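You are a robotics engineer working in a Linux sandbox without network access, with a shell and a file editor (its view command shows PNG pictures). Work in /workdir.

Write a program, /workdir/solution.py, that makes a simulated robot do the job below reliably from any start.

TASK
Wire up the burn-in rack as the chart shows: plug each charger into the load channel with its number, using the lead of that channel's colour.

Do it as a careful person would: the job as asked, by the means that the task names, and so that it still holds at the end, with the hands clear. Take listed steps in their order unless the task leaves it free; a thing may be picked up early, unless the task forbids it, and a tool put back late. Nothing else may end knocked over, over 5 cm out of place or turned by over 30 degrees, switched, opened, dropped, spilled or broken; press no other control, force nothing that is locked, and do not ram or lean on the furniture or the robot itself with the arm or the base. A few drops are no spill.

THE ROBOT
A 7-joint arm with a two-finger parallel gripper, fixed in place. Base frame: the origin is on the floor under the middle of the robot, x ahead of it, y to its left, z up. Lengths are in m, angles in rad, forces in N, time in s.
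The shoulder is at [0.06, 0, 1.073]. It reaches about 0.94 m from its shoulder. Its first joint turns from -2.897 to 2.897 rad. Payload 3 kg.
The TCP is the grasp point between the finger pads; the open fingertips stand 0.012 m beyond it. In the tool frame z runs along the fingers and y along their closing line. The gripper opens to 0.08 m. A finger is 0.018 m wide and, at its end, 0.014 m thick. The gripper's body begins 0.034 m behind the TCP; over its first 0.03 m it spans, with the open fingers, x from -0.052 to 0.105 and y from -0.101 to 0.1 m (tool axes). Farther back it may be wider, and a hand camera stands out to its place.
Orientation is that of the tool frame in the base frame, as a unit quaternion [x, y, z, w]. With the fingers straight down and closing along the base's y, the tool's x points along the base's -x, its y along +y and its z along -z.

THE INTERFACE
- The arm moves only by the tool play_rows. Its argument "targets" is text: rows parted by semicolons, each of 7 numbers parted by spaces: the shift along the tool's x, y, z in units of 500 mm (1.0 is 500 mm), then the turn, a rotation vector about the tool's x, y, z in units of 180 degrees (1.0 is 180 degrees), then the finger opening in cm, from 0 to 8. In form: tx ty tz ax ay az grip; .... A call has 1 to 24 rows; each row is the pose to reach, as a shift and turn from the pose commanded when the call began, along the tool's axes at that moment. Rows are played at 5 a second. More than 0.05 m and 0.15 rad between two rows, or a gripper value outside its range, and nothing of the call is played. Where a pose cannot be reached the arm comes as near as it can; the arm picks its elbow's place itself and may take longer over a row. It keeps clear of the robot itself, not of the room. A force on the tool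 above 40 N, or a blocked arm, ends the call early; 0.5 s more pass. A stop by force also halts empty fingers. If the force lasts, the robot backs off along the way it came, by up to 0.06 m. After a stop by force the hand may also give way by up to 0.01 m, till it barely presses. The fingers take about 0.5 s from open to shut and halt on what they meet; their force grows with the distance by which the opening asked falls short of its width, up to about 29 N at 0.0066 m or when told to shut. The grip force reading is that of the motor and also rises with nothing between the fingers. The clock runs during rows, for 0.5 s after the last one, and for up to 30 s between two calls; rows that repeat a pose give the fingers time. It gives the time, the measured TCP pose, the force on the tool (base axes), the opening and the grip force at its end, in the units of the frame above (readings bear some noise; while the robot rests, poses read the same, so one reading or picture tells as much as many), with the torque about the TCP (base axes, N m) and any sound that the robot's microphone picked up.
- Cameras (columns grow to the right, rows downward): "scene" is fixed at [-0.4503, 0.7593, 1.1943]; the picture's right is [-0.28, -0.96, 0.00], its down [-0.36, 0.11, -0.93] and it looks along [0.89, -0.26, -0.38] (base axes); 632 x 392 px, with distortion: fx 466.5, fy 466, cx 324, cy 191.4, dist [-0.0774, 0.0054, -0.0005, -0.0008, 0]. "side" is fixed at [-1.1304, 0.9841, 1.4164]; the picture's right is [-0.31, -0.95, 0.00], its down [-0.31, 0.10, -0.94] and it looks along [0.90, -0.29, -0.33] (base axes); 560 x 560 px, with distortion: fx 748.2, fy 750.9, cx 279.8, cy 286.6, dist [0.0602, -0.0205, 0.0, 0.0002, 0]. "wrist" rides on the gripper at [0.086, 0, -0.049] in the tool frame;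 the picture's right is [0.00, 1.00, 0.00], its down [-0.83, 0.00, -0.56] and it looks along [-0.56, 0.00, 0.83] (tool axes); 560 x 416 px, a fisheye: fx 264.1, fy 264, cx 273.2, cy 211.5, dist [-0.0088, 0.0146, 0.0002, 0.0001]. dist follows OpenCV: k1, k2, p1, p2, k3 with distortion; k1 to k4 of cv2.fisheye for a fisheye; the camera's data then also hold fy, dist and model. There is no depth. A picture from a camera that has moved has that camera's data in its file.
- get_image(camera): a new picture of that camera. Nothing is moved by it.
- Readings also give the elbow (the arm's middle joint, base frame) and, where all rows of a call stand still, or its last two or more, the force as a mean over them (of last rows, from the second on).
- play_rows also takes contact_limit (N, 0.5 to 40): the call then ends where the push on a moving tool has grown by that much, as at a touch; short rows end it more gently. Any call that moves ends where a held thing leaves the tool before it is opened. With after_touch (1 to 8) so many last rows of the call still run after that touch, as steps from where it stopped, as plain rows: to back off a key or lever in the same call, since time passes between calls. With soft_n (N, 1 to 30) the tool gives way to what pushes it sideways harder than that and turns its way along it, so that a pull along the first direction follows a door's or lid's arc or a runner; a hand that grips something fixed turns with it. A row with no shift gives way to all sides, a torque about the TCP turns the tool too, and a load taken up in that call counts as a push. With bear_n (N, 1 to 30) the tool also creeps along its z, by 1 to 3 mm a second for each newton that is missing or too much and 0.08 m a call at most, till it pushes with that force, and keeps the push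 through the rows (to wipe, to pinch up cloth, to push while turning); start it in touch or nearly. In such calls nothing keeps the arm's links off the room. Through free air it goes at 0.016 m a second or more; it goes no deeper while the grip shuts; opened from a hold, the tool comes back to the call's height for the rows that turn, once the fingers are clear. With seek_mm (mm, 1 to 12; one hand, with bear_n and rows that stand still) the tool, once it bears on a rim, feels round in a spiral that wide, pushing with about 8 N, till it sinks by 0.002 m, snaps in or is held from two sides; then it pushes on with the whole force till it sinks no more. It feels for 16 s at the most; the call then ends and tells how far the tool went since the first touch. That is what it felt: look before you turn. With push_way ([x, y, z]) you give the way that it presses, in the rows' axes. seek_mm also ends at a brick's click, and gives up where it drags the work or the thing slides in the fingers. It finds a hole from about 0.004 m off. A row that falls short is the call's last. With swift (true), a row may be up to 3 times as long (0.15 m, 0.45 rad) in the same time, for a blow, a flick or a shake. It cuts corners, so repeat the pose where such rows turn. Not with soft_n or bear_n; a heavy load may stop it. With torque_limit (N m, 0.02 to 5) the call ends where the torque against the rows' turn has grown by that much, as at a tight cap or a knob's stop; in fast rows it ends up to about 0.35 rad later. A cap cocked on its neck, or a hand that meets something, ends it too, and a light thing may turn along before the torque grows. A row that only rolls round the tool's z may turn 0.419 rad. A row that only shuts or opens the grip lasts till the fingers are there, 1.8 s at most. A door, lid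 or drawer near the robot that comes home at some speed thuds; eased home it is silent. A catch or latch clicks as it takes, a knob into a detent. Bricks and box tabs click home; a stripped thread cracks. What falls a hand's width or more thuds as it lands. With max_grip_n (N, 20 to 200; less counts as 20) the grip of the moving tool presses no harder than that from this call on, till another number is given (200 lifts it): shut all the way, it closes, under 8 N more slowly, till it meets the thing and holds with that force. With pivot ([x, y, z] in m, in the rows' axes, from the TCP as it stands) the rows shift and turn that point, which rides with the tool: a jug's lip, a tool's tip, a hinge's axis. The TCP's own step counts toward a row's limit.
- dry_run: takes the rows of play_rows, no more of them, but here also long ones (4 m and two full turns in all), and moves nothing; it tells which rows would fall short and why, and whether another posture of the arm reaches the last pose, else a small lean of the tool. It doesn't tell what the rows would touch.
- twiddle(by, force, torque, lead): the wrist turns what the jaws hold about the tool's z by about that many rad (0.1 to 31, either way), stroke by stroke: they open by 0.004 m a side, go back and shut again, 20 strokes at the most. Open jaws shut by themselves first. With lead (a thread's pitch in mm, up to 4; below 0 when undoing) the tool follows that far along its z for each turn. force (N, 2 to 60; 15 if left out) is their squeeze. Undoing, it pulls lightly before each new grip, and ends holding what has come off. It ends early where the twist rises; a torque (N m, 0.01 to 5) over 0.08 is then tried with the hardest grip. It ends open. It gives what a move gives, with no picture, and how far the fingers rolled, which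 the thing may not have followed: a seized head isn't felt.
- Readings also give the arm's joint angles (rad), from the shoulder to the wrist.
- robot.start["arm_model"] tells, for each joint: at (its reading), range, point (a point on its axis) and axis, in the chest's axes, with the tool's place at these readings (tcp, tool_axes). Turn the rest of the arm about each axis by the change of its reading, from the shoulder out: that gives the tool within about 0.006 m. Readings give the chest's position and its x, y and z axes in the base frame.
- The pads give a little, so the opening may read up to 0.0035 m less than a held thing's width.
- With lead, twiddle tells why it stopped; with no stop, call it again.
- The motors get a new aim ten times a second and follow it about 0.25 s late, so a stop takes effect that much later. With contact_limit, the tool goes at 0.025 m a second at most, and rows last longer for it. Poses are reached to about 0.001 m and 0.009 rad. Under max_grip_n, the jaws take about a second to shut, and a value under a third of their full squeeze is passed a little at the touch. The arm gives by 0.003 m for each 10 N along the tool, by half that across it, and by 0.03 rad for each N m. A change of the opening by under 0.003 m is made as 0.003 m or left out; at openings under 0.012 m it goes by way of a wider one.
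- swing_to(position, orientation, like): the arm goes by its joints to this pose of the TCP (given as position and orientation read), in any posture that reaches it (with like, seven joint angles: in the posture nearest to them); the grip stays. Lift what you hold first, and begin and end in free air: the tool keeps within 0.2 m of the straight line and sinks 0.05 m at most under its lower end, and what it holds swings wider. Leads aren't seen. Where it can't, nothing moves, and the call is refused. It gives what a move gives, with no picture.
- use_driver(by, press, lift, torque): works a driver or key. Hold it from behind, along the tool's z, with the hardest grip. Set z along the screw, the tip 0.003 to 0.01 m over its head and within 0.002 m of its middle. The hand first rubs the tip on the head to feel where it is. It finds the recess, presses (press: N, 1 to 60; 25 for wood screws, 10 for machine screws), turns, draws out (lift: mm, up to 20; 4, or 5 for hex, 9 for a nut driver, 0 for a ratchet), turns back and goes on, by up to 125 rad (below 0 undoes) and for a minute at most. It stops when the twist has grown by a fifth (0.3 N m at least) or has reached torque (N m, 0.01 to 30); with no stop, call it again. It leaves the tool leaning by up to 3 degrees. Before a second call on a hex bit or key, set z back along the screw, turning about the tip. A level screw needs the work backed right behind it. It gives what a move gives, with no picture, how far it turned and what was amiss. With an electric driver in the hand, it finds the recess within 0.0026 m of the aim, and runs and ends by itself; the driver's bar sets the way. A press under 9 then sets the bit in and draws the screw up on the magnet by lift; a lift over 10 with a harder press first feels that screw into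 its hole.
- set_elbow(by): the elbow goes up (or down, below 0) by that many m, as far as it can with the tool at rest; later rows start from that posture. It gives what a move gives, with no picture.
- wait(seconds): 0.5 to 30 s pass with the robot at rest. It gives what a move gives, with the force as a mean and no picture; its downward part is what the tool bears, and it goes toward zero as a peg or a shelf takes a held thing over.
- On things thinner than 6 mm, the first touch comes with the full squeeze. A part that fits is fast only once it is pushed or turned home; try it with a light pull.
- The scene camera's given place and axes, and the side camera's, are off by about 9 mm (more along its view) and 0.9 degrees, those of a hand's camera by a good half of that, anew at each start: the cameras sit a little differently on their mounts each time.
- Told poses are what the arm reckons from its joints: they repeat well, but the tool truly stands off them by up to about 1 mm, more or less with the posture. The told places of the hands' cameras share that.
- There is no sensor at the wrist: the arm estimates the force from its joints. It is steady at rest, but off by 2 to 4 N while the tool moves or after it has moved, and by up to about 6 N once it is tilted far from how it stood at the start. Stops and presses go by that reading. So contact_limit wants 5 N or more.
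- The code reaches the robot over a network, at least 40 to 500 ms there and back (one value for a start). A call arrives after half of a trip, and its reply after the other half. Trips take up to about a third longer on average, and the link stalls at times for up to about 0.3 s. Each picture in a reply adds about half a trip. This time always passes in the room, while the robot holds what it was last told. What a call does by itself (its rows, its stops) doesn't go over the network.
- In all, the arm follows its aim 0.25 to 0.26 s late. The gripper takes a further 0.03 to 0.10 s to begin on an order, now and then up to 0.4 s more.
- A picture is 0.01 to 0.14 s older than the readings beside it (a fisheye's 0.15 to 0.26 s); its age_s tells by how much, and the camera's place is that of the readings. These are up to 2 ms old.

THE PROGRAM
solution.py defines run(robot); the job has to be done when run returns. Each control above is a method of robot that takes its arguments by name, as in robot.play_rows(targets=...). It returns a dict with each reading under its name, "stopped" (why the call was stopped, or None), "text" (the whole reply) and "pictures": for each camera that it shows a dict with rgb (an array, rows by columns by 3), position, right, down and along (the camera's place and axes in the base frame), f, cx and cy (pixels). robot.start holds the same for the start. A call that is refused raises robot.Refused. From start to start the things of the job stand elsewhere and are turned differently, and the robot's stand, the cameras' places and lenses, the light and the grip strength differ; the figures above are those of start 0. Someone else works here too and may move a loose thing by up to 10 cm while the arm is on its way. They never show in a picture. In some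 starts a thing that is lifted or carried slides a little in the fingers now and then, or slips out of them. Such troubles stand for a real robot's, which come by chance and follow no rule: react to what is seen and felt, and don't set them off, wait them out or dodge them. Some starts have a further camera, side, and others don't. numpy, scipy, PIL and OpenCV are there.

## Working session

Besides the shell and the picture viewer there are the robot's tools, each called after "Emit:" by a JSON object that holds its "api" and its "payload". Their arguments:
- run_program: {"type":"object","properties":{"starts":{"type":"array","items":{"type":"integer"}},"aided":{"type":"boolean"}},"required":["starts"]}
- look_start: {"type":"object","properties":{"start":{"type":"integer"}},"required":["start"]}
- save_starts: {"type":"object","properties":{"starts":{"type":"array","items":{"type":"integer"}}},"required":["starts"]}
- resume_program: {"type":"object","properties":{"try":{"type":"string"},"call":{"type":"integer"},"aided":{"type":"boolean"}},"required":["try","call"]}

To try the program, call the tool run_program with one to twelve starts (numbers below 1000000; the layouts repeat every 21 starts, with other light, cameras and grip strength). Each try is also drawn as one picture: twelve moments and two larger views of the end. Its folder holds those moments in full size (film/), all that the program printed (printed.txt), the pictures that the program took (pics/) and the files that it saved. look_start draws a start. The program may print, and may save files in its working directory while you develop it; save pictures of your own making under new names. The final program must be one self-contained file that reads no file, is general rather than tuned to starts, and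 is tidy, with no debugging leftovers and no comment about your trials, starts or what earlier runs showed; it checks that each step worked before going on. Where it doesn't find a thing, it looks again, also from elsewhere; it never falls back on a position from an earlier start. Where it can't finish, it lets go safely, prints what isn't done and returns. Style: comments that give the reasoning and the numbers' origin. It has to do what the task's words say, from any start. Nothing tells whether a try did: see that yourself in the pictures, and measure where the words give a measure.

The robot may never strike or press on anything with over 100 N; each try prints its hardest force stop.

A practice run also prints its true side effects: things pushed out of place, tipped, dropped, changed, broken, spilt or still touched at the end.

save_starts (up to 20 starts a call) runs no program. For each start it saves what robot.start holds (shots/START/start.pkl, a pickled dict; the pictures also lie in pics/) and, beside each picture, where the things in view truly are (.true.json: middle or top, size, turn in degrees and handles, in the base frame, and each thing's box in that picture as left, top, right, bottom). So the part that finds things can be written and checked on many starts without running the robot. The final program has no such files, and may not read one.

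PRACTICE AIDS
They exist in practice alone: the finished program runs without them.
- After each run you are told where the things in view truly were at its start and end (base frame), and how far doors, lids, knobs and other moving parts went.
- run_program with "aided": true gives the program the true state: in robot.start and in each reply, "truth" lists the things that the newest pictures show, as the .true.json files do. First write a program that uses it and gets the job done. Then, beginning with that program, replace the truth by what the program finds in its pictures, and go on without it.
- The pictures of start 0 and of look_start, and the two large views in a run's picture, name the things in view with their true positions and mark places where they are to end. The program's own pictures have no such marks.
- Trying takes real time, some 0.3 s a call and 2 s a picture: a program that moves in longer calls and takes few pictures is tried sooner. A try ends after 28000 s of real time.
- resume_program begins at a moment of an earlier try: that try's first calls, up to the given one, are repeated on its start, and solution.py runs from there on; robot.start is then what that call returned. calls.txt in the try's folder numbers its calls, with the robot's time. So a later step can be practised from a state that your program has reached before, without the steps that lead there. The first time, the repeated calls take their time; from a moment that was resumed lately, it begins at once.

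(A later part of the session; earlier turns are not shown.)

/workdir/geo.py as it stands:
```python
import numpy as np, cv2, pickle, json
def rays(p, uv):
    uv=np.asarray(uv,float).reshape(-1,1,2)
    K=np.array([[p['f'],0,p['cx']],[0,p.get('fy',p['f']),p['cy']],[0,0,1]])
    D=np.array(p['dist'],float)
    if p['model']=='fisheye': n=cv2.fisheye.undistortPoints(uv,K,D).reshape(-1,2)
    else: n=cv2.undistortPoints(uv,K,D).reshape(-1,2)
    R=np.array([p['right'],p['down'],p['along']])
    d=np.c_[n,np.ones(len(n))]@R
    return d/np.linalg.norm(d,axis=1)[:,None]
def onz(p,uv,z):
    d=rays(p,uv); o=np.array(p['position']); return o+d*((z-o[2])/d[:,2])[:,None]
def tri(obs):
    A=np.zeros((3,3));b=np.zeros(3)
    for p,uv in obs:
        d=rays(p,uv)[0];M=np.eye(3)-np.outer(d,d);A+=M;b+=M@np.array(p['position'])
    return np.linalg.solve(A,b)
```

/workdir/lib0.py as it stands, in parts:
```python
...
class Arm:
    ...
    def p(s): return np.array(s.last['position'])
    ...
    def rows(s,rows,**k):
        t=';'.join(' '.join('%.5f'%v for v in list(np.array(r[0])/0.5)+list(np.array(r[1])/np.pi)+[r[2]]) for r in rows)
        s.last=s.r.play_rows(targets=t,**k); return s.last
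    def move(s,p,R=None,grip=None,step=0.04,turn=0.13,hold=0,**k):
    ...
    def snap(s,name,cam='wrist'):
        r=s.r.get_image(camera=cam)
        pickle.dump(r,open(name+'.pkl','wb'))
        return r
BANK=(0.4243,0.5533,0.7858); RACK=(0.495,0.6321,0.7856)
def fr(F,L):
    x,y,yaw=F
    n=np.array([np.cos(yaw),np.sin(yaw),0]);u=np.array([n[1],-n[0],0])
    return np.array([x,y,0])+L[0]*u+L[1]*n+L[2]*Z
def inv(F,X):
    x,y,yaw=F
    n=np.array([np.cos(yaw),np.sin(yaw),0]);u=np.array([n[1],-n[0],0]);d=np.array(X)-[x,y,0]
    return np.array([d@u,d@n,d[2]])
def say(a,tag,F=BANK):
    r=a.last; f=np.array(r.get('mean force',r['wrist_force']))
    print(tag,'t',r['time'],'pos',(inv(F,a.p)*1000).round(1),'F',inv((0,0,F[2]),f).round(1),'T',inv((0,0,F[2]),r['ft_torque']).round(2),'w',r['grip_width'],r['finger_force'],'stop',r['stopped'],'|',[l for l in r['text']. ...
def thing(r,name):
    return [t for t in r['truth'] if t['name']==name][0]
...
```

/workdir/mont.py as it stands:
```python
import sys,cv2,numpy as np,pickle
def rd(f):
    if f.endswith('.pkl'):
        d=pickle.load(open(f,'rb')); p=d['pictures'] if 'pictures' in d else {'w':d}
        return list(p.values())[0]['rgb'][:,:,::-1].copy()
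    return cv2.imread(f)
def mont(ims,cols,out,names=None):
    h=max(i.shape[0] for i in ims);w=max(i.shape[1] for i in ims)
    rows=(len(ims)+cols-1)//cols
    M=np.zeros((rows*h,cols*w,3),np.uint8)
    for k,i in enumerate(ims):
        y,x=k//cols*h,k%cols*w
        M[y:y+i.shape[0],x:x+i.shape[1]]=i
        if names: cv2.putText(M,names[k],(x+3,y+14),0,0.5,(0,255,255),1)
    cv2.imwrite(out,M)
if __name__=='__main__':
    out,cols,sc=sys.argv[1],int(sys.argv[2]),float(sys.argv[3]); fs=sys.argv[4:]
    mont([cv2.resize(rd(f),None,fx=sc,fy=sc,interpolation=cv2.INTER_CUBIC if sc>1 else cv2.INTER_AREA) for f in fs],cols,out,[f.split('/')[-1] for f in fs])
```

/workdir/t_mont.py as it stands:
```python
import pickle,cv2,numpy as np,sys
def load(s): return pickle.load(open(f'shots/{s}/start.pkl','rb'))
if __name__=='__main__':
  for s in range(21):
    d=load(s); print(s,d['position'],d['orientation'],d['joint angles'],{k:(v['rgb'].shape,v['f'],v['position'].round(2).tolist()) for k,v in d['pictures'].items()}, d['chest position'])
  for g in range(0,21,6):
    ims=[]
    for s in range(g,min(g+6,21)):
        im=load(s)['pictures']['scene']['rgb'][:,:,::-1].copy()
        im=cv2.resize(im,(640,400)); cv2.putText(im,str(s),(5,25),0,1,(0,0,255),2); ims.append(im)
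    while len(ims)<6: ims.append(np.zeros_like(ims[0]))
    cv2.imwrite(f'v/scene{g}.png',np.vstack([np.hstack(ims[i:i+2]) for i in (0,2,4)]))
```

View /workdir/v/a.png

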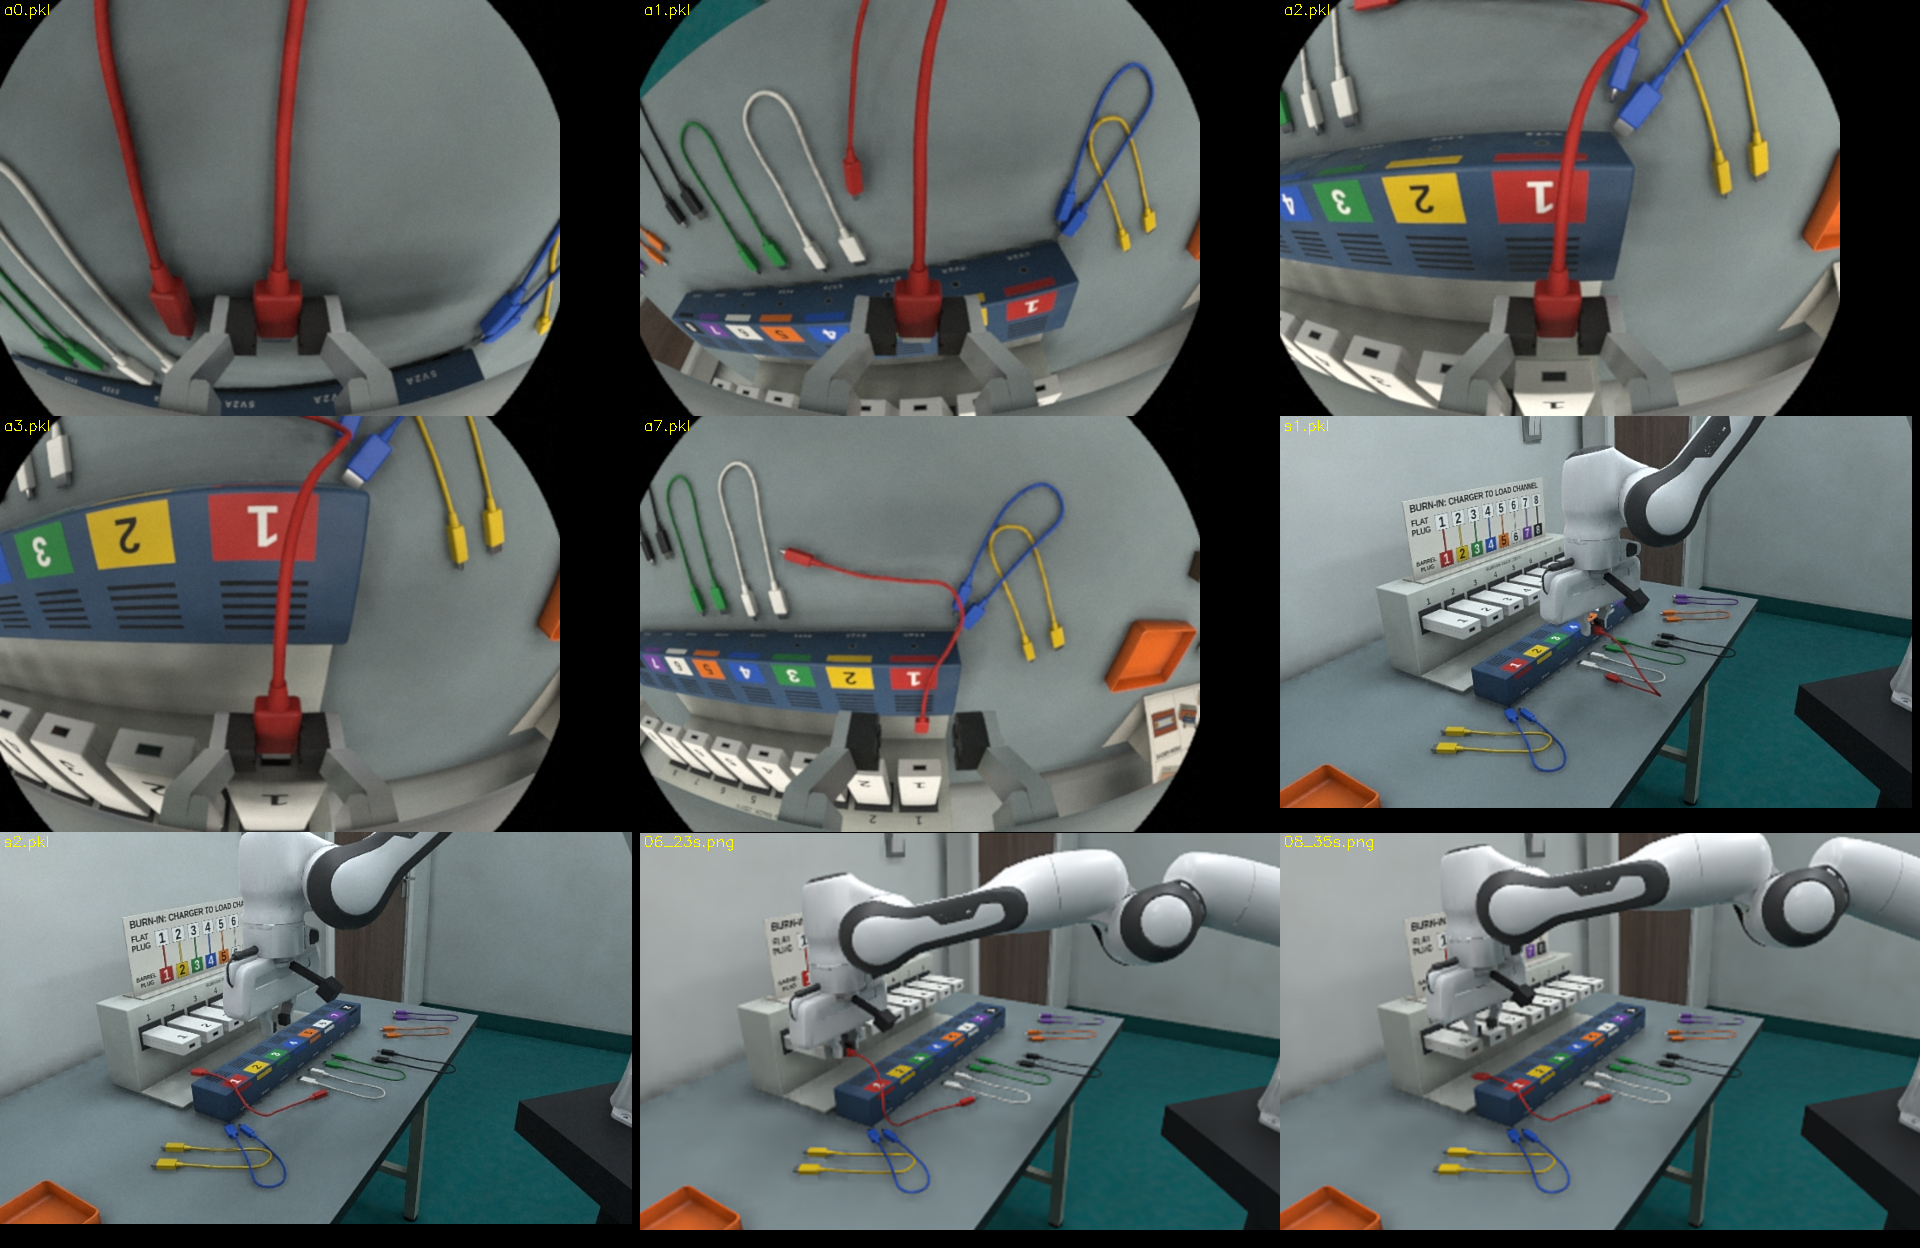

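```bash
cd /workdir; cat > t3.py <<'E'
import numpy as np,cv2,json,time
from t_mont import load
from geo import *
from mont import mont
def project(p,X):
    R=np.array([p['right'],p['down'],p['along']]);Y=(X-p['position'])@R.T;k=p['dist']
    if p['model']=='fisheye':
        r=np.hypot(Y[...,0],Y[...,1]); t=np.arctan2(r,Y[...,2]); t2=t*t
        s=t*(1+t2*(k[0]+t2*(k[1]+t2*(k[2]+t2*k[3]))))/np.maximum(r,1e-9);x,y=s*Y[...,0],s*Y[...,1];ok=t<1.05
    else:
        z=np.maximum(Y[...,2],1e-3);x,y=Y[...,0]/z,Y[...,1]/z;r2=x*x+y*y;ok=r2<1.2
        s=1+r2*(k[0]+r2*k[1]);x,y=x*s,y*s
    q=np.stack([p['cx']+p['f']*x,p['cy']+p['fy']*y],-1);q[~ok]=-99;return q
LAB=np.array([(175,45,45),(215,180,35),(50,140,65),(45,80,185),(215,105,35),(215,215,210),(115,60,165),(45,47,52)],float);NAVY=np.array((55,80,115.))
def feat(c):
    l=np.log(np.asarray(c,np.float32)+12);return np.stack([l[...,0]-l[...,1],l[...,2]-(l[...,0]+l[...,1])/2,l.mean(-1)],-1)
def find(p):
    res=.005;g=np.arange(-1.1,1.1,res);x,y=np.meshgrid(g,g)
    q=project(p,np.stack([x,y,0*x+.8],-1)).astype(np.float32)
    im=cv2.remap(p['rgb'],q[...,0],q[...,1],cv2.INTER_LINEAR);seen=cv2.remap(np.ones(p['rgb'].shape[:2],np.uint8),q[...,0],q[...,1],cv2.INTER_NEAREST)
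    f=feat(im)
    def like(c): return np.exp(-.5*(((f-feat(c))/[.25,.3,.55])**2).sum(-1))*seen
    L=[cv2.blur(like(c),(4,4)) for c in LAB];N=cv2.blur(like(NAVY),(2,2))
    best=(0,)
    for k in (0,1,2,4,6):
        j,i=np.where(L[k]>.35)
        if len(i)==0: continue
        if len(i)>1500: s=np.random.choice(len(i),1500,False);i,j=i[s],j[s]
        yaw=np.radians(np.arange(0,360,1.5));u=np.c_[np.sin(yaw),-np.cos(yaw)]/res;n=np.c_[np.cos(yaw),np.sin(yaw)]/res
        def at(M,a,b): return M[np.clip(np.rint(j[:,None]+a*u[:,1]+b*n[:,1]).astype(int),0,len(g)-1),np.clip(np.rint(i[:,None]+a*u[:,0]+b*n[:,0]).astype(int),0,len(g)-1)]
        S=sum(at(L[c],(c-k)*.062,0)*(.4+.3*at(N,(c-k+.5)*.062,0.01)+.3*at(N,(c-k)*.062,0.032)) for c in range(8))
        a,b=np.unravel_index(S.argmax(),S.shape)
        if S[a,b]>best[0]: best=(S[a,b],*(np.array([g[i[a]],g[j[a]]])+res*((3.5-k)*.062*u[b]-.0176*n[b])),yaw[b])
    return best
if __name__=='__main__':
  out={}
  for s in range(21):
    d=load(s);t=time.time();r={c:find(p) for c,p in d['pictures'].items()}
    print(s,{c:np.round(v,3).tolist() for c,v in r.items()},round(time.time()-t,1));out[s]=max(r.values())[1:]
  pickle.dump(out,open('banks.pkl','wb'))
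E
python3 t3.py
```

```text
0 {'scene': [3.262, 0.399, 0.549, 0.733], 'wrist': [2.299, 0.433, 0.552, 0.785], 'side': [2.601, 0.401, 0.549, 0.785]} 0.3
1 {'scene': [2.676, 0.732, 0.222, 0.0], 'wrist': [1.256, 0.727, 0.201, 0.262], 'side': [2.674, 0.743, 0.194, 0.026]} 0.2
2 {'scene': [1.869, 0.33, 0.593, 0.838], 'wrist': [2.808, 0.24, 0.611, 0.812], 'side': [2.585, 0.238, 0.557, 0.785]} 0.3
3 {'scene': [3.602, 0.642, 0.141, 0.026], 'wrist': [3.689, 0.632, 0.149, 6.257], 'side': [2.657, 0.612, 0.13, 0.0]} 0.3
4 {'scene': [3.094, 0.331, 0.559, 0.785], 'wrist': [3.897, 0.351, 0.535, 0.759], 'side': [2.339, 0.362, 0.538, 0.785]} 0.3
5 {'scene': [2.765, 0.37, 0.553, 0.812], 'wrist': [2.906, 0.366, 0.56, 0.759], 'side': [2.434, 0.363, 0.567, 0.785]} 0.3
6 {'scene': [2.996, 0.301, 0.53, 0.759], 'wrist': [3.961, 0.331, 0.515, 0.759], 'side': [3.091, 0.318, 0.527, 0.785]} 0.3
7 {'scene': [2.404, 0.434, 0.575, 0.759], 'wrist': [3.693, 0.411, 0.575, 0.759], 'side': [2.616, 0.412, 0.563, 0.785]} 0.2
8 {'scene': [2.787, 0.415, 0.473, 0.812], 'wrist': [2.726, 0.438, 0.467, 0.785], 'side': [3.264, 0.421, 0.474, 0.785]} 0.3
9 {'scene': [2.996, 0.613, 0.261, 6.257], 'wrist': [3.288, 0.602, 0.296, 0.026], 'side': [2.967, 0.597, 0.28, 0.0]} 0.3
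10 {'scene': [3.215, 0.4, 0.561, 0.812], 'wrist': [2.363, 0.383, 0.532, 0.785], 'side': [3.744, 0.402, 0.508, 0.785]} 0.3
11 {'scene': [2.833, 0.367, 0.585, 0.838], 'wrist': [3.742, 0.396, 0.564, 0.785], 'side': [2.78, 0.407, 0.573, 0.785]} 0.2
12 {'scene': [3.357, 0.341, 0.584, 0.785], 'wrist': [3.752, 0.336, 0.565, 0.759], 'side': [3.309, 0.338, 0.577, 0.785]} 0.3
13 {'scene': [2.671, 0.286, 0.584, 0.785], 'wrist': [2.017, 0.336, 0.585, 0.759], 'side': [3.117, 0.31, 0.611, 0.812]} 0.2
14 {'scene': [3.111, 0.3, 0.571, 0.812], 'wrist': [2.452, 0.301, 0.555, 0.759], 'side': [3.47, 0.296, 0.535, 0.759]} 0.3
15 {'scene': [2.904, 0.285, 0.586, 0.812], 'wrist': [3.473, 0.297, 0.548, 0.785], 'side': [3.259, 0.274, 0.569, 0.733]} 0.3
16 {'scene': [2.961, 0.321, 0.555, 0.759], 'wrist': [2.321, 0.329, 0.564, 0.733], 'side': [3.121, 0.372, 0.518, 0.785]} 0.3
17 {'scene': [3.314, 0.47, 0.523, 0.812], 'wrist': [2.767, 0.432, 0.538, 0.785], 'side': [1.138, 0.151, 0.538, 4.765]} 0.2
18 {'scene': [2.331, 0.666, 0.265, 0.759], 'wrist': [3.515, 0.647, 0.263, 0.785], 'side': [3.054, 0.616, 0.294, 0.785]} 0.2
19 {'scene': [3.126, 0.597, 0.246, 0.0], 'wrist': [3.784, 0.597, 0.229, 6.257], 'side': [3.413, 0.582, 0.255, 0.0]} 0.3
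20 {'scene': [3.287, 0.64, -0.351, 5.472], 'wrist': [1.892, 0.659, -0.295, 5.524], 'side': [2.939, 0.65, -0.321, 5.472]} 0.3
```

```bash
cd /workdir; cat >> lib0.py <<'E'
def rel(a,d,n=1,hold=0,**k):
    d=a.R.T@np.array(d)
    return a.rows([(d*min(i,n)/n,np.zeros(3),a.grip) for i in range(1,n+hold+1)],**k)
def pick(a,t,w=2.8,back=0.0,tilt=0.):
    h=np.radians(t['yaw']+90); d=np.array([np.cos(h),np.sin(h),0]); c=np.array(t['centre'])+d*(0.002-back); c[2]=0.7412+0.012*np.cos(tilt)+0.009*abs(np.sin(tilt))
    R=tool_R(h,tilt); p=a.p;
    if p[2]<0.86: a.move([p[0],p[1],0.86])
    a.move([c[0],c[1],0.86],R,grip=w); a.move(c+Z*0.01,R,hold=1); a.move(c,R,hold=1); say(a,'down')
    a.move(c,R,grip=0,hold=3); say(a,'shut'); return c,h
def tool_R(heading,tilt=0.0):
    n=np.array([np.cos(heading),np.sin(heading),0.])
    R=np.array([-n,np.cross(Z,n),-Z]).T
    return R@Rot.from_rotvec([0,-tilt,0]).as_matrix()
E
python3 -c "
from lib0 import *
print(tool_R(0,0.3)[:,2])"
cat lib0.py > solution.py; cat >> solution.py <<'E'
def run(robot):
    a=Arm(robot); tilt=0.2
    c,h=pick(a,thing(robot.start,'green flat plug'),tilt=tilt,back=0.002)
    r=a.snap('a0'); print(r['pictures']['wrist']['position'],a.p+a.R@[0.086,0,-0.049])
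    a.move(c+Z*0.12,hold=2); say(a,'up'); a.snap('a1')
    R=tool_R(RACK[2],tilt); k=2; u=(k-3.5)*0.062; dz=c[2]-0.7445; n=fr((0,0,RACK[2]),(0,1,0))
    a.move(fr(RACK,(u,-0.07,0.8511+dz)),R,hold=2); say(a,'near',RACK); r=a.snap('a2');print(r['pictures']['wrist']['position'],a.p+a.R@[0.086,0,-0.049])
    for j,(du,dv) in enumerate([(0,6),(0,3),(0,2),(0,-3),(0,-2),(3,0),(2,0),(-2,0),(0,1),(0,-1),(1,0),(0,0)]):
        print('offset',du,dv)
        P=fr(RACK,(u+du/1000,-0.028,0.8511+dz+dv/1000))
        a.move(P,R,hold=2);a.move(P,R,hold=2); say(a,'near',RACK)
        rel(a,n*0.016,8,contact_limit=8); say(a,'push',RACK); r=a.snap('b%02d'%j); t=thing(r,'green flat plug'); print((inv(RACK,t['centre'])*1000).round(1),t['tilt'],t['yaw'],t['foot_top_z'])
        if inv(RACK,a.p)[1]>-0.021: break
        rel(a,-n*0.006,1,1); say(a,'back',RACK)
    for i in range(6):
        rel(a,n*0.001,1,2); say(a,'push',RACK)
    r=a.snap('a4'); t=thing(r,'green flat plug'); print((inv(RACK,t['centre'])*1000).round(1),t['tilt'],t['yaw'],t['foot_top_z'])
    for i in range(14):
        rel(a,-n*0.001,1,2); say(a,'pull',RACK)
E
```

```text
[ 0.29552021  0.         -0.95533649]
```

Emit:
{"api": "run_program", "payload": {"starts": [0], "aided": true}}

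```text
start 0: the program ran to its end; ended at 121 s after 90 calls; force stops 0; side effects: bi green lead a is still touched; picture: runs/005_start0/film.png
truly, at the start (base frame, m): red lead middle [0.182, 0.518, 0.742]; red flat plug middle [0.25, 0.582, 0.745], turned -59.0 degrees; red barrel plug middle [0.271, 0.548, 0.745], turned -59.0 degrees; yellow lead middle [0.147, 0.742, 0.742]; yellow flat plug middle [0.154, 0.835, 0.745], turned -17.0 degrees; yellow barrel plug middle [0.192, 0.824, 0.745], turned -17.0 degrees; green lead middle [0.352, 0.425, 0.742]; green flat plug middle [0.401, 0.505, 0.745], turned -44.0 degrees; green barrel plug middle [0.43, 0.477, 0.745], turned -44.0 degrees; blue lead middle [0.124, 0.698, 0.744]; blue flat plug middle [0.214, 0.735, 0.745], turned -77.0 degrees; blue barrel plug middle [0.207, 0.71, 0.745], turned -62.0 degrees; orange lead middle [0.516, 0.226, 0.742]; orange flat plug middle [0.511, 0.32, 0.745], turned -10.0 degrees; orange barrel plug middle [0.551, 0.313, 0.745], turned -10.0 degrees; white lead middle [0.297, 0.492, 0.742]
truly, at the end (base frame, m): red lead middle [0.182, 0.518, 0.742]; red flat plug middle [0.25, 0.582, 0.745], turned -59.0 degrees; red barrel plug middle [0.271, 0.548, 0.745], turned -59.0 degrees; yellow lead middle [0.147, 0.742, 0.742]; yellow flat plug middle [0.154, 0.835, 0.745], turned -17.0 degrees; yellow barrel plug middle [0.192, 0.824, 0.745], turned -17.0 degrees; green lead middle [0.348, 0.578, 0.784]; green flat plug middle [0.401, 0.67, 0.85], turned -46.0 degrees; green barrel plug middle [0.429, 0.485, 0.746], turned -121.0 degrees; blue lead middle [0.124, 0.698, 0.744]; blue flat plug middle [0.214, 0.735, 0.745], turned -77.0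 degrees; blue barrel plug middle [0.207, 0.71, 0.745], turned -62.0 degrees; orange lead middle [0.516, 0.226, 0.742]; orange flat plug middle [0.511, 0.32, 0.745], turned -10.0 degrees; orange barrel plug middle [0.551, 0.313, 0.745], turned -10.0 degrees; white lead middle [0.297, 0.492, 0.742]
 as the tool got | ["stopped in row 2: the force on the tool changed by as much as was asked; the commanded pose now lies on the row's line, as far along as the tool got"]
[-93.3 -25.5 852. ] 90 -46.0 [0.847, 0.857]
back t 90.5 pos [-92.7 -32.  860.5] F [-1.3  1.2 -1.1] T [-0.06 -0.12 -0.21] w 0.0151 28.4 stop None | []
push t 92.0 pos [-93.3 -31.1 860.9] F [-1.4  0.2 -1.2] T [-0.04 -0.07 -0.15] w 0.0151 29.0 stop None | []
push t 93.5 pos [-93.2 -30.2 860.9] F [-1.   0.  -1.1] T [ 0.08 -0.1   0.02] w 0.0151 29.5 stop None | []
push t 95.0 pos [-92.6 -28.8 861.1] F [-1.1  0.1 -0.8] T [ 0.04 -0.04  0.01] w 0.0151 29.2 stop None | []
push t 96.5 pos [-93.3 -28.  860.8] F [-1.3 -0.1 -1. ] T [ 0.05  0.04 -0.03] w 0.0151 29.1 stop None | []
push t 98.0 pos [-93.3 -26.9 861.1] F [-1.5  0.1 -1.3] T [ 0.06 -0.19 -0.1 ] w 0.0151 29.3 stop None | []
push t 99.5 pos [-93.1 -26.2 862. ] F [-1.2 -0.6  0.6] T [ 0.18 -0.12 -0.01] w 0.0151 29.0 stop None | []
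[-92.6 -26.2 852. ] 91 -46.0 [0.847, 0.857]
pull t 101.5 pos [-92.6 -27.3 860.8] F [-0.9  0.2 -0. ] T [-0.06  0.13 -0.01] w 0.0151 29.2 stop None | []
pull t 103.0 pos [-93.2 -28.7 861.1] F [-0.4  0.1  0.1] T [-0.1   0.03 -0.2 ] w 0.0151 28.6 stop None | []
pull t 104.4 pos [-93.2 -28.7 861.1] F [-0.3  0.1  0.1] T [-0.11  0.04 -0.19] w 0.0151 29.0 stop None | []
pull t 105.9 pos [-93.6 -29.8 860.9] F [ 0.1  0.4 -0.6] T [ 0.04  0.13 -0.09] w 0.0151 29.1 stop None | []
pull t 107.3 pos [-92.8 -30.5 860.8] F [-0.3  0.4 -0.8] T [-0.01  0.02 -0.09] w 0.0151 29.1 stop None | []
pull t 108.8 pos [-93.4 -32.  860.7] F [-0.5  0.8 -0.9] T [ 0.04  0.01 -0.17] w 0.0151 29.2 stop None | []
pull t 110.3 pos [-92.9 -33.1 860.7] F [-1.1  1.2 -1. ] T [-0.08  0.01 -0.2 ] w 0.0151 28.7 stop None | []
pull t 111.8 pos [-93.3 -34.4 860.5] F [-0.5  1.4 -1. ] T [-0.12 -0.01 -0.08] w 0.0151 28.9 stop None | []
pull t 113.2 pos [-92.8 -35.1 860.8] F [-0.9  1.1 -1. ] T [-0.04 -0.16 -0.13] w 0.0151 29.0 stop None | []
pull t 114.8 pos [-93.4 -36.4 861.1] F [-1.   0.9 -0.8] T [-0.07 -0.04 -0.06] w 0.0151 28.8 stop None | []
pull t 116.3 pos [-92.8 -37.2 861. ] F [-1.   0.7 -1.1] T [ 0.04 -0.08 -0.16] w 0.0151 28.6 stop None | []
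pull t 117.8 pos [-93.2 -38.4 860.9] F [-0.3  0.5 -0.8] T [ 0.08 -0.05 -0.07] w 0.0151 29.4 stop None | []
pull t 119.2 pos [-93.1 -38.4 860.9] F [-0.2  0.5 -0.8] T [ 0.06 -0.05 -0.06] w 0.0151 28.9 stop None | []
pull t 120.7 pos [-93.6 -40.2 860.6] F [-0.3  1.  -1.2] T [-0.05 -0.04 -0.16] w 0.0151 29.3 stop None | []
```

```bash
cd /workdir; cat $(ls -d runs/* | tail -1)/printed.txt | cut -c1-220
```

```text
down t 5.9 pos [ 17.2 -50.9 754.8] F [-0.4  0.  -1. ] T [ 0.07  0.13 -0.11] w 0.0284 0.0 stop None | []
shut t 7.7 pos [ 17.4 -50.9 754.9] F [-0.5 -0.1  0.4] T [ 0.21  0.11 -0.1 ] w 0.0151 29.3 stop None | []
[0.3351 0.4381 0.7859] [0.33507649 0.43764618 0.78599876]
up t 10.3 pos [ 17.7 -50.8 874.8] F [-0.5 -0.6 -1. ] T [ 0.21 -0.09  0.  ] w 0.0151 28.5 stop None | []
near t 12.8 pos [-93.8 -70.1 861.2] F [-0.5 -0.2  0.2] T [ 0.21  0.12 -0.08] w 0.0151 29.0 stop None | []
[0.3129 0.5824 0.8922] [0.31281977 0.58210997 0.89212525]
offset 0 6
near t 16.5 pos [-93.3 -27.3 867.5] F [-0.6 -0.7 -0.1] T [ 0.16 -0.15  0.03] w 0.0151 28.6 stop None | []
push t 18.1 pos [-93.3 -25.7 867.5] F [-0.6 -1.2  0.3] T [-0.08 -0.01 -0.13] w 0.0151 28.9 stop stopped in row 4: the force on the tool changed by as much as was asked; the commanded pose now lies on the row's line, as f
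[-93.3 -25.5 857. ] 90 -45.0 [0.852, 0.862]
back t 20.0 pos [-93.1 -31.5 867.3] F [-0.6  0.9 -0.6] T [-0.05 -0.04 -0.13] w 0.0151 29.2 stop None | []
offset 0 3
near t 22.9 pos [-93.3 -28.1 864.1] F [-0.   0.2  0. ] T [-0.08  0.02  0.02] w 0.0151 29.3 stop None | []
push t 24.6 pos [-92.6 -25.2 863. ] F [ 0.2 -1.3  0.4] T [ 0.    0.06 -0.02] w 0.0151 28.9 stop stopped in row 4: the force on the tool changed by as much as was asked; the commanded pose now lies on the row's line, as f
[-92.6 -24.8 853. ] 88 -45.0 [0.847, 0.858]
back t 26.5 pos [-92.9 -31.1 864.3] F [-0.6  0.3  0.2] T [ 0.06  0.13 -0.1 ] w 0.0151 28.7 stop None | []
offset 0 2
near t 29.5 pos [-92.7 -28.1 863.5] F [-0.5  0.1 -1.2] T [ 0.03 -0.07  0.  ] w 0.0151 28.8 stop None | []
push t 31.4 pos [-92.2 -23.7 862.9] F [ 0.1 -1.6 -0.5] T [ 0.02  0.01 -0.1 ] w 0.0151 29.0 stop stopped in row 5: the force on the tool changed by as much as was asked; the commanded pose now lies on the row's line, as f
[-92.6 -23.4 853. ] 89 -45.0 [0.847, 0.858]
back t 33.2 pos [-92.4 -29.  863.6] F [-0.9  0.9 -1.7] T [-0.01 -0.03 -0.09] w 0.0151 28.6 stop None | []
offset 0 -3
near t 36.2 pos [-92.5 -27.6 859.1] F [-0.5 -0.  -0.3] T [ 0.05 -0.04 -0.08] w 0.0151 29.0 stop None | []
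push t 37.9 pos [-92.4 -25.8 857.9] F [-1.1 -0.8 -0.8] T [0.09 0.04 0.  ] w 0.0151 28.8 stop stopped in row 4: the force on the tool changed by as much as was asked; the commanded pose now lies on the row's line, as far 
[-92.6 -26.2 848. ] 88 -45.0 [0.842, 0.853]
back t 39.8 pos [-93.  -31.4 858.7] F [-1.   0.4 -0.1] T [-0.1  -0.01 -0.07] w 0.0151 29.3 stop None | []
offset 0 -2
near t 42.8 pos [-93.3 -27.8 858.4] F [-0.6 -0.1  0.3] T [-0.06  0.04  0.01] w 0.0151 29.2 stop None | []
push t 44.4 pos [-93.  -25.8 858.6] F [-0.1 -1.6 -0.1] T [ 0.12  0.04 -0.06] w 0.0151 28.8 stop stopped in row 4: the force on the tool changed by as much as was asked; the commanded pose now lies on the row's line, as f
[-93.3 -25.5 848. ] 89 -45.0 [0.843, 0.853]
back t 46.2 pos [-93.  -31.4 859.1] F [ 0.   0.1 -1.1] T [0.04 0.16 0.01] w 0.0151 29.0 stop None | []
offset 3 0
near t 49.2 pos [-89.9 -27.7 861.3] F [-1.5  0.3 -0.8] T [ 0.02  0.01 -0.01] w 0.0151 28.9 stop None | []
push t 50.8 pos [-90.4 -25.6 860.8] F [-1.5  0.2 -1. ] T [ 0.06 -0.12  0.03] w 0.0151 28.7 stop stopped in row 4: the force on the tool changed by as much as was asked; the commanded pose now lies on the row's line, as f
[-90.4 -25.5 850. ] 88 -45.0 [0.845, 0.856]
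back t 52.5 pos [-90.7 -31.2 862. ] F [-0.6  0.7 -0.9] T [-0.01  0.13 -0.13] w 0.0151 29.3 stop None | []
offset 2 0
near t 55.6 pos [-90.9 -28.2 861.9] F [ 0.  -0.7 -1.6] T [ 0.08  0.08 -0.04] w 0.0151 28.7 stop None | []
push t 57.1 pos [-91.4 -25.4 862.7] F [ 0.1 -1.6  1.4] T [ 0.11  0.13 -0.02] w 0.0151 29.1 stop stopped in row 3: the force on the tool changed by as much as was asked; the commanded pose now lies on the row's line, as f
[-91.2 -24.8 852. ] 89 -45.0 [0.847, 0.858]
back t 59.0 pos [-90.2 -31.1 861.4] F [-1.3  0.4 -0.4] T [ 0.04 -0.04 -0.06] w 0.0151 29.2 stop None | []
offset -2 0
near t 61.9 pos [-95.  -27.6 861.5] F [-1.8 -0.5 -0.9] T [ 0.14 -0.13 -0.16] w 0.0151 28.5 stop None | []
push t 63.5 pos [-95.1 -25.8 859.9] F [-1.  -0.7  0.1] T [ 0.08 -0.06 -0.05] w 0.0151 29.2 stop stopped in row 4: the force on the tool changed by as much as was asked; the commanded pose now lies on the row's line, as f
[-95.4 -26.2 850. ] 89 -45.0 [0.845, 0.855]
back t 65.3 pos [-95.1 -31.3 860.7] F [-0.6  1.2 -1. ] T [ 0.07  0.01 -0.08] w 0.0151 29.0 stop None | []
offset 0 1
near t 68.3 pos [-92.9 -28.  861.9] F [-0.9  0.2 -1.2] T [-0.08 -0.06 -0.09] w 0.0151 29.5 stop None | []
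push t 69.8 pos [-92.8 -25.8 862.7] F [-1.2 -0.5  0.3] T [ 0.24 -0.08  0.03] w 0.0151 29.1 stop stopped in row 3: the force on the tool changed by as much as was asked; the commanded pose now lies on the row's line, as f
[-93.3 -25.5 852. ] 89 -45.0 [0.847, 0.857]
back t 71.6 pos [-92.4 -31.9 862.5] F [-0.6  0.7 -1.5] T [ 0.16  0.13 -0.1 ] w 0.0151 28.9 stop None | []
offset 0 -1
near t 74.6 pos [-93.3 -28.2 860.4] F [-1.2 -0.  -1.7] T [-0.03 -0.01 -0.06] w 0.0151 28.8 stop None | []
push t 76.2 pos [-92.7 -25.8 859.9] F [-0.8 -0.4 -0.2] T [0.11 0.05 0.03] w 0.0151 29.0 stop stopped in row 4: the force on the tool changed by as much as was asked; the commanded pose now lies on the row's line, as far 
[-92.6 -26.2 850. ] 88 -45.0 [0.844, 0.855]
back t 78.0 pos [-93.1 -31.6 860.3] F [-0.4  0.2 -0.4] T [ 0.11 -0.05  0.  ] w 0.0151 28.9 stop None | []
offset 1 0
near t 81.0 pos [-92.1 -28.3 861.2] F [-0.3 -0.1 -1.1] T [ 0.16 -0.   -0.04] w 0.0151 29.1 stop None | []
push t 82.5 pos [-91.9 -25.9 862.2] F [-0.7 -1.1  0.5] T [ 0.28  0.11 -0.21] w 0.0151 29.1 stop stopped in row 3: the force on the tool changed by as much as was asked; the commanded pose now lies on the row's line, as f
[-91.9 -25.5 852. ] 90 -45.0 [0.847, 0.857]
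back t 84.3 pos [-91.4 -32.2 861.3] F [-0.2 -0.1 -0.9] T [0.08 0.07 0.02] w 0.0151 28.6 stop None | []
offset 0 0
near t 87.3 pos [-93.1 -27.9 861.6] F [-0.2  0.5 -1. ] T [-0.01 -0.05 -0.06] w 0.0151 29.0 stop None | []
push t 88.7 pos [-93.8 -26.1 862.1] F [-0.5  0.1 -0.3] T [-0.   -0.08 -0.06] w 0.0151 29.6 stop stopped in row 2: the force on the tool changed by as much as was asked; the commanded pose now lies on the row's line, as f
[-93.3 -25.5 852. ] 90 -46.0 [0.847, 0.857]
back t 90.5 pos [-92.7 -32.  860.5] F [-1.3  1.2 -1.1] T [-0.06 -0.12 -0.21] w 0.0151 28.4 stop None | []
push t 92.0 pos [-93.3 -31.1 860.9] F [-1.4  0.2 -1.2] T [-0.04 -0.07 -0.15] w 0.0151 29.0 stop None | []
push t 93.5 pos [-93.2 -30.2 860.9] F [-1.   0.  -1.1] T [ 0.08 -0.1   0.02] w 0.0151 29.5 stop None | []
push t 95.0 pos [-92.6 -28.8 861.1] F [-1.1  0.1 -0.8] T [ 0.04 -0.04  0.01] w 0.0151 29.2 stop None | []
push t 96.5 pos [-93.3 -28.  860.8] F [-1.3 -0.1 -1. ] T [ 0.05  0.04 -0.03] w 0.0151 29.1 stop None | []
push t 98.0 pos [-93.3 -26.9 861.1] F [-1.5  0.1 -1.3] T [ 0.06 -0.19 -0.1 ] w 0.0151 29.3 stop None | []
push t 99.5 pos [-93.1 -26.2 862. ] F [-1.2 -0.6  0.6] T [ 0.18 -0.12 -0.01] w 0.0151 29.0 stop None | []
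[-92.6 -26.2 852. ] 91 -46.0 [0.847, 0.857]
pull t 101.5 pos [-92.6 -27.3 860.8] F [-0.9  0.2 -0. ] T [-0.06  0.13 -0.01] w 0.0151 29.2 stop None | []
pull t 103.0 pos [-93.2 -28.7 861.1] F [-0.4  0.1  0.1] T [-0.1   0.03 -0.2 ] w 0.0151 28.6 stop None | []
pull t 104.4 pos [-93.2 -28.7 861.1] F [-0.3  0.1  0.1] T [-0.11  0.04 -0.19] w 0.0151 29.0 stop None | []
pull t 105.9 pos [-93.6 -29.8 860.9] F [ 0.1  0.4 -0.6] T [ 0.04  0.13 -0.09] w 0.0151 29.1 stop None | []
pull t 107.3 pos [-92.8 -30.5 860.8] F [-0.3  0.4 -0.8] T [-0.01  0.02 -0.09] w 0.0151 29.1 stop None | []
pull t 108.8 pos [-93.4 -32.  860.7] F [-0.5  0.8 -0.9] T [ 0.04  0.01 -0.17] w 0.0151 29.2 stop None | []
pull t 110.3 pos [-92.9 -33.1 860.7] F [-1.1  1.2 -1. ] T [-0.08  0.01 -0.2 ] w 0.0151 28.7 stop None | []
pull t 111.8 pos [-93.3 -34.4 860.5] F [-0.5  1.4 -1. ] T [-0.12 -0.01 -0.08] w 0.0151 28.9 stop None | []
pull t 113.2 pos [-92.8 -35.1 860.8] F [-0.9  1.1 -1. ] T [-0.04 -0.16 -0.13] w 0.0151 29.0 stop None | []
pull t 114.8 pos [-93.4 -36.4 861.1] F [-1.   0.9 -0.8] T [-0.07 -0.04 -0.06] w 0.0151 28.8 stop None | []
pull t 116.3 pos [-92.8 -37.2 861. ] F [-1.   0.7 -1.1] T [ 0.04 -0.08 -0.16] w 0.0151 28.6 stop None | []
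pull t 117.8 pos [-93.2 -38.4 860.9] F [-0.3  0.5 -0.8] T [ 0.08 -0.05 -0.07] w 0.0151 29.4 stop None | []
pull t 119.2 pos [-93.1 -38.4 860.9] F [-0.2  0.5 -0.8] T [ 0.06 -0.05 -0.06] w 0.0151 28.9 stop None | []
pull t 120.7 pos [-93.6 -40.2 860.6] F [-0.3  1.  -1.2] T [-0.05 -0.04 -0.16] w 0.0151 29.3 stop None | []
```

```bash
cd /workdir; cat >> lib0.py <<'E'
import builtins
LOG=open('log.txt','w')
def print(*a): builtins.print(*a,file=LOG,flush=True)
def say(a,tag,F=BANK):
    r=a.last; f=np.array(r.get('mean force',r['wrist_force']))
    ex=[l[:150] for l in r['text'].split('\n') if l.split(':')[0] not in ('time','position','orientation','wrist_force','mean force','ft_torque','grip_width','finger_force','joint angles','elbow','chest position','chest axes',"joints allow a turn about the tool's z of")]
    print(tag,(inv(F,a.p)*1000).round(1),'F',inv((0,0,F[2]),f).round(1),'w',r['grip_width'],*ex)
def tr(a,name,F,snap):
    r=a.snap(snap); t=thing(r,name); print('   true',(inv(F,t['centre'])*1000).round(1),t['tilt'],t['yaw'],t['foot_top_z'])
E
cat lib0.py > solution.py; cat >> solution.py <<'E'
def run(robot):
    a=Arm(robot); tilt=0.2; a.grip=0
    R=tool_R(RACK[2],tilt); k=2; u=(k-3.5)*0.062; dz=0.0103; n=fr((0,0,RACK[2]),(0,1,0))
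    P=fr(RACK,(u,-0.028,0.8511+dz))
    a.move(P,R,hold=2);a.move(P,R,hold=2); say(a,'near',RACK)
    for i in range(12):
        rel(a,n*0.0015,1,2); say(a,'push',RACK)
        if inv((0,0,RACK[2]),a.last['mean force'])[1]<-25: break
    tr(a,'green flat plug',RACK,'a4')
    for i in range(14):
        rel(a,-n*0.0015,1,2); say(a,'pull',RACK)
    tr(a,'green flat plug',RACK,'a5')
E
sed -n 5,12p runs/005_start0/calls.txt
```

```text
5 8.2 s get_image
6 10.3 s play_rows
7 10.6 s get_image
8 12.8 s play_rows
9 13.2 s get_image
10 15.0 s play_rows
11 16.5 s play_rows
12 18.1 s play_rows
```

Emit:
{"api": "resume_program", "payload": {"try": "runs/005_start0", "call": 8, "aided": true}}

```text
start 0: the program ran to its end; ended at 56 s after 30 calls; force stops 0; side effects: bi green lead a is still touched; picture: runs/006_start0/film.png
truly, at the start (base frame, m): red lead middle [0.182, 0.518, 0.742]; red flat plug middle [0.25, 0.582, 0.745], turned -59.0 degrees; red barrel plug middle [0.271, 0.548, 0.745], turned -59.0 degrees; yellow lead middle [0.147, 0.742, 0.742]; yellow flat plug middle [0.154, 0.835, 0.745], turned -17.0 degrees; yellow barrel plug middle [0.192, 0.824, 0.745], turned -17.0 degrees; green lead middle [0.352, 0.425, 0.742]; green flat plug middle [0.401, 0.505, 0.745], turned -44.0 degrees; green barrel plug middle [0.43, 0.477, 0.745], turned -44.0 degrees; blue lead middle [0.124, 0.698, 0.744]; blue flat plug middle [0.214, 0.735, 0.745], turned -77.0 degrees; blue barrel plug middle [0.207, 0.71, 0.745], turned -62.0 degrees; orange lead middle [0.516, 0.226, 0.742]; orange flat plug middle [0.511, 0.32, 0.745], turned -10.0 degrees; orange barrel plug middle [0.551, 0.313, 0.745], turned -10.0 degrees; white lead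 middle [0.297, 0.492, 0.742]
truly, at the end (base frame, m): red lead middle [0.182, 0.518, 0.742]; red flat plug middle [0.25, 0.582, 0.745], turned -59.0 degrees; red barrel plug middle [0.271, 0.548, 0.745], turned -59.0 degrees; yellow lead middle [0.147, 0.742, 0.742]; yellow flat plug middle [0.154, 0.835, 0.745], turned -17.0 degrees; yellow barrel plug middle [0.192, 0.824, 0.745], turned -17.0 degrees; green lead middle [0.352, 0.581, 0.786]; green flat plug middle [0.408, 0.676, 0.851], turned -45.0 degrees; green barrel plug middle [0.429, 0.484, 0.746], turned -121.0 degrees; blue lead middle [0.124, 0.698, 0.744]; blue flat plug middle [0.214, 0.735, 0.745], turned -77.0 degrees; blue barrel plug middle [0.207, 0.71, 0.745], turned -62.0 degrees; orange lead middle [0.516, 0.226, 0.742]; orange flat plug middle [0.511, 0.32, 0.745], turned -10.0 degrees; orange barrel plug middle [0.551, 0.313, 0.745], turned -10.0 degrees; white lead middle [0.297, 0.492, 0.742]
```

```bash
cd /workdir; cat $(ls -d runs/* | tail -1)/log.txt | cut -c1-220
```

```text
near [-93.1 -27.8 861.7] F [-0.6 -0.1 -1.8] w 0.0151
push [-92.8 -26.4 861.3] F [-0.7 -0.5 -1.9] w 0.0151
push [-93.1 -25.2 862.2] F [-0.7 -2.   0.1] w 0.0151
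push [-92.9 -25.  862.2] F [-0.6 -4.5  1.6] w 0.0151
push [-92.6 -23.8 862.4] F [ 0.4 -6.4  3. ] w 0.0151
push [-92.5 -23.5 862.4] F [  1.5 -10.7   3.6] w 0.0151
push [-92.4 -21.9 862.2] F [  1.2 -11.2   3.6] w 0.0151
push [-92.4 -21.2 862.2] F [  1.5 -13.8   4.1] w 0.0151
push [-92.4 -18.1 862.4] F [ 1.6 -9.8  3. ] w 0.0151 heard: snap
push [-92.6 -16.9 862.2] F [  1.6 -10.1   3.2] w 0.0151
push [-92.6 -16.7 862.2] F [  2.1 -16.2   4.9] w 0.0151
push [-92.6 -16.7 862.3] F [  3.2 -19.4   5.8] w 0.0151
push [-92.7 -16.6 862.3] F [  3.4 -23.6   6.8] w 0.0151
   true [-92.6 -16.3 852. ] 90 -45.0 [0.847, 0.857]
pull [-92.7 -16.6 862.2] F [  3.2 -19.3   5.7] w 0.0151
pull [-92.6 -16.7 862.2] F [  2.  -16.1   4.9] w 0.0151
pull [-92.6 -16.7 862.1] F [ 0.7 -8.8  2.9] w 0.0151
pull [-92.6 -16.7 862.1] F [ 0.6 -4.4  2. ] w 0.0151
pull [-92.6 -16.8 862.1] F [0.7 0.1 1.5] w 0.0151
pull [-92.6 -17.  862. ] F [-1.   7.5  0.2] w 0.0151
pull [-92.5 -18.1 862. ] F [-0.4  8.6  0. ] w 0.0151
pull [-92.4 -19.6 861.8] F [-1.   9.1  0.1] w 0.0151
pull [-92.5 -23.2 862.1] F [-0.4  4.4  1.8] w 0.0151
pull [-93.2 -25.2 861.9] F [-1.1 -0.3  2.1] w 0.0151 heard: pop
pull [-92.7 -26.5 861. ] F [-1.7  0.4 -1.1] w 0.0151
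pull [-93.1 -27.8 861.2] F [-1.7  0.  -0.8] w 0.0151
pull [-92.6 -29.5 861.8] F [-1.4 -0.  -1. ] w 0.0151
pull [-93.1 -30.8 861.5] F [-1.1  0.3 -0.6] w 0.0151
   true [-92.6 -30.5 851. ] 90 -45.0 [0.847, 0.856]
```

```bash
cd /workdir; cat lib0.py > solution.py; cat >> solution.py <<'E'
def run(robot):
    a=Arm(robot); tilt=0.2; a.grip=0
    R=tool_R(RACK[2],tilt); k=2; u=(k-3.5)*0.062; dz=0.0103; n=fr((0,0,RACK[2]),(0,1,0))
    for j,(du,dv,mode) in enumerate([(0,1,0),(0,-1,0),(1,0,0),(-1,0,0),(0,2,0),(0,-2,0),(2,0,0),(-2,0,0),(0,3,0),(3,0,0),(0,0,2),(0,3,1),(3,0,1),(0,-3,1),(-2,2,1)]):
        print('offset',du,dv,mode)
        P=fr(RACK,(u+0.0004+du/1000,-0.028,0.8511+dz+dv/1000))
        a.move(P,R,hold=2);a.move(P,R,hold=2); say(a,'near',RACK); t0=a.last['time']
        if mode==0:
            rel(a,n*0.011,6,3); say(a,'push',RACK)
            if inv(RACK,a.p)[1]>-0.022: rel(a,n*0.006,3,3); say(a,'push',RACK)
        elif mode==1:
            rel(a,n*0,1,5,bear_n=22,seek_mm=4,push_way=list(a.R.T@n)); say(a,'seek',RACK); print(a.last['text'][:400].split('position')[0],a.last['time']-t0)
        else:
            rel(a,n*0,1,12,bear_n=22,push_way=list(a.R.T@n)); say(a,'bear',RACK); print(a.last['text'][:400].split('position')[0],a.last['time']-t0)
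        tr(a,'green flat plug',RACK,'b%d'%j)
        rel(a,-n*(0.022 if inv(RACK,a.p)[1]>-0.022 else 0.013),6,1); say(a,'back',RACK)
E
```

```text
(no output)
```

Emit:
{"api": "resume_program", "payload": {"try": "runs/005_start0", "call": 8, "aided": true}}

```text
start 0: the program ran to its end; ended at 168 s after 81 calls; force stops 0; side effects: bi green lead a is still touched; picture: runs/007_start0/film.png
truly, at the start (base frame, m): red lead middle [0.182, 0.518, 0.742]; red flat plug middle [0.25, 0.582, 0.745], turned -59.0 degrees; red barrel plug middle [0.271, 0.548, 0.745], turned -59.0 degrees; yellow lead middle [0.147, 0.742, 0.742]; yellow flat plug middle [0.154, 0.835, 0.745], turned -17.0 degrees; yellow barrel plug middle [0.192, 0.824, 0.745], turned -17.0 degrees; green lead middle [0.352, 0.425, 0.742]; green flat plug middle [0.401, 0.505, 0.745], turned -44.0 degrees; green barrel plug middle [0.43, 0.477, 0.745], turned -44.0 degrees; blue lead middle [0.124, 0.698, 0.744]; blue flat plug middle [0.214, 0.735, 0.745], turned -77.0 degrees; blue barrel plug middle [0.207, 0.71, 0.745], turned -62.0 degrees; orange lead middle [0.516, 0.226, 0.742]; orange flat plug middle [0.511, 0.32, 0.745], turned -10.0 degrees; orange barrel plug middle [0.551, 0.313, 0.745], turned -10.0 degrees; white lead middle [0.297, 0.492, 0.742]
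truly, at the end (base frame, m): red lead middle [0.182, 0.518, 0.742]; red flat plug middle [0.25, 0.582, 0.745], turned -59.0 degrees; red barrel plug middle [0.271, 0.548, 0.745], turned -59.0 degrees; yellow lead middle [0.147, 0.742, 0.742]; yellow flat plug middle [0.154, 0.835, 0.745], turned -17.0 degrees; yellow barrel plug middle [0.192, 0.824, 0.745], turned -17.0 degrees; green lead middle [0.355, 0.587, 0.787]; green flat plug middle [0.403, 0.67, 0.853], turned -45.0 degrees; green barrel plug middle [0.43, 0.489, 0.746], turned 132.0 degrees; blue lead middle [0.124, 0.698, 0.744]; blue flat plug middle [0.214, 0.735, 0.745], turned -77.0 degrees; blue barrel plug middle [0.207, 0.71, 0.745], turned -62.0 degrees; orange lead middle [0.516, 0.226, 0.742]; orange flat plug middle [0.511, 0.32, 0.745], turned -10.0 degrees; orange barrel plug middle [0.551, 0.313, 0.745], turned -10.0 degrees; white lead middle [0.297, 0.492, 0.742]
```

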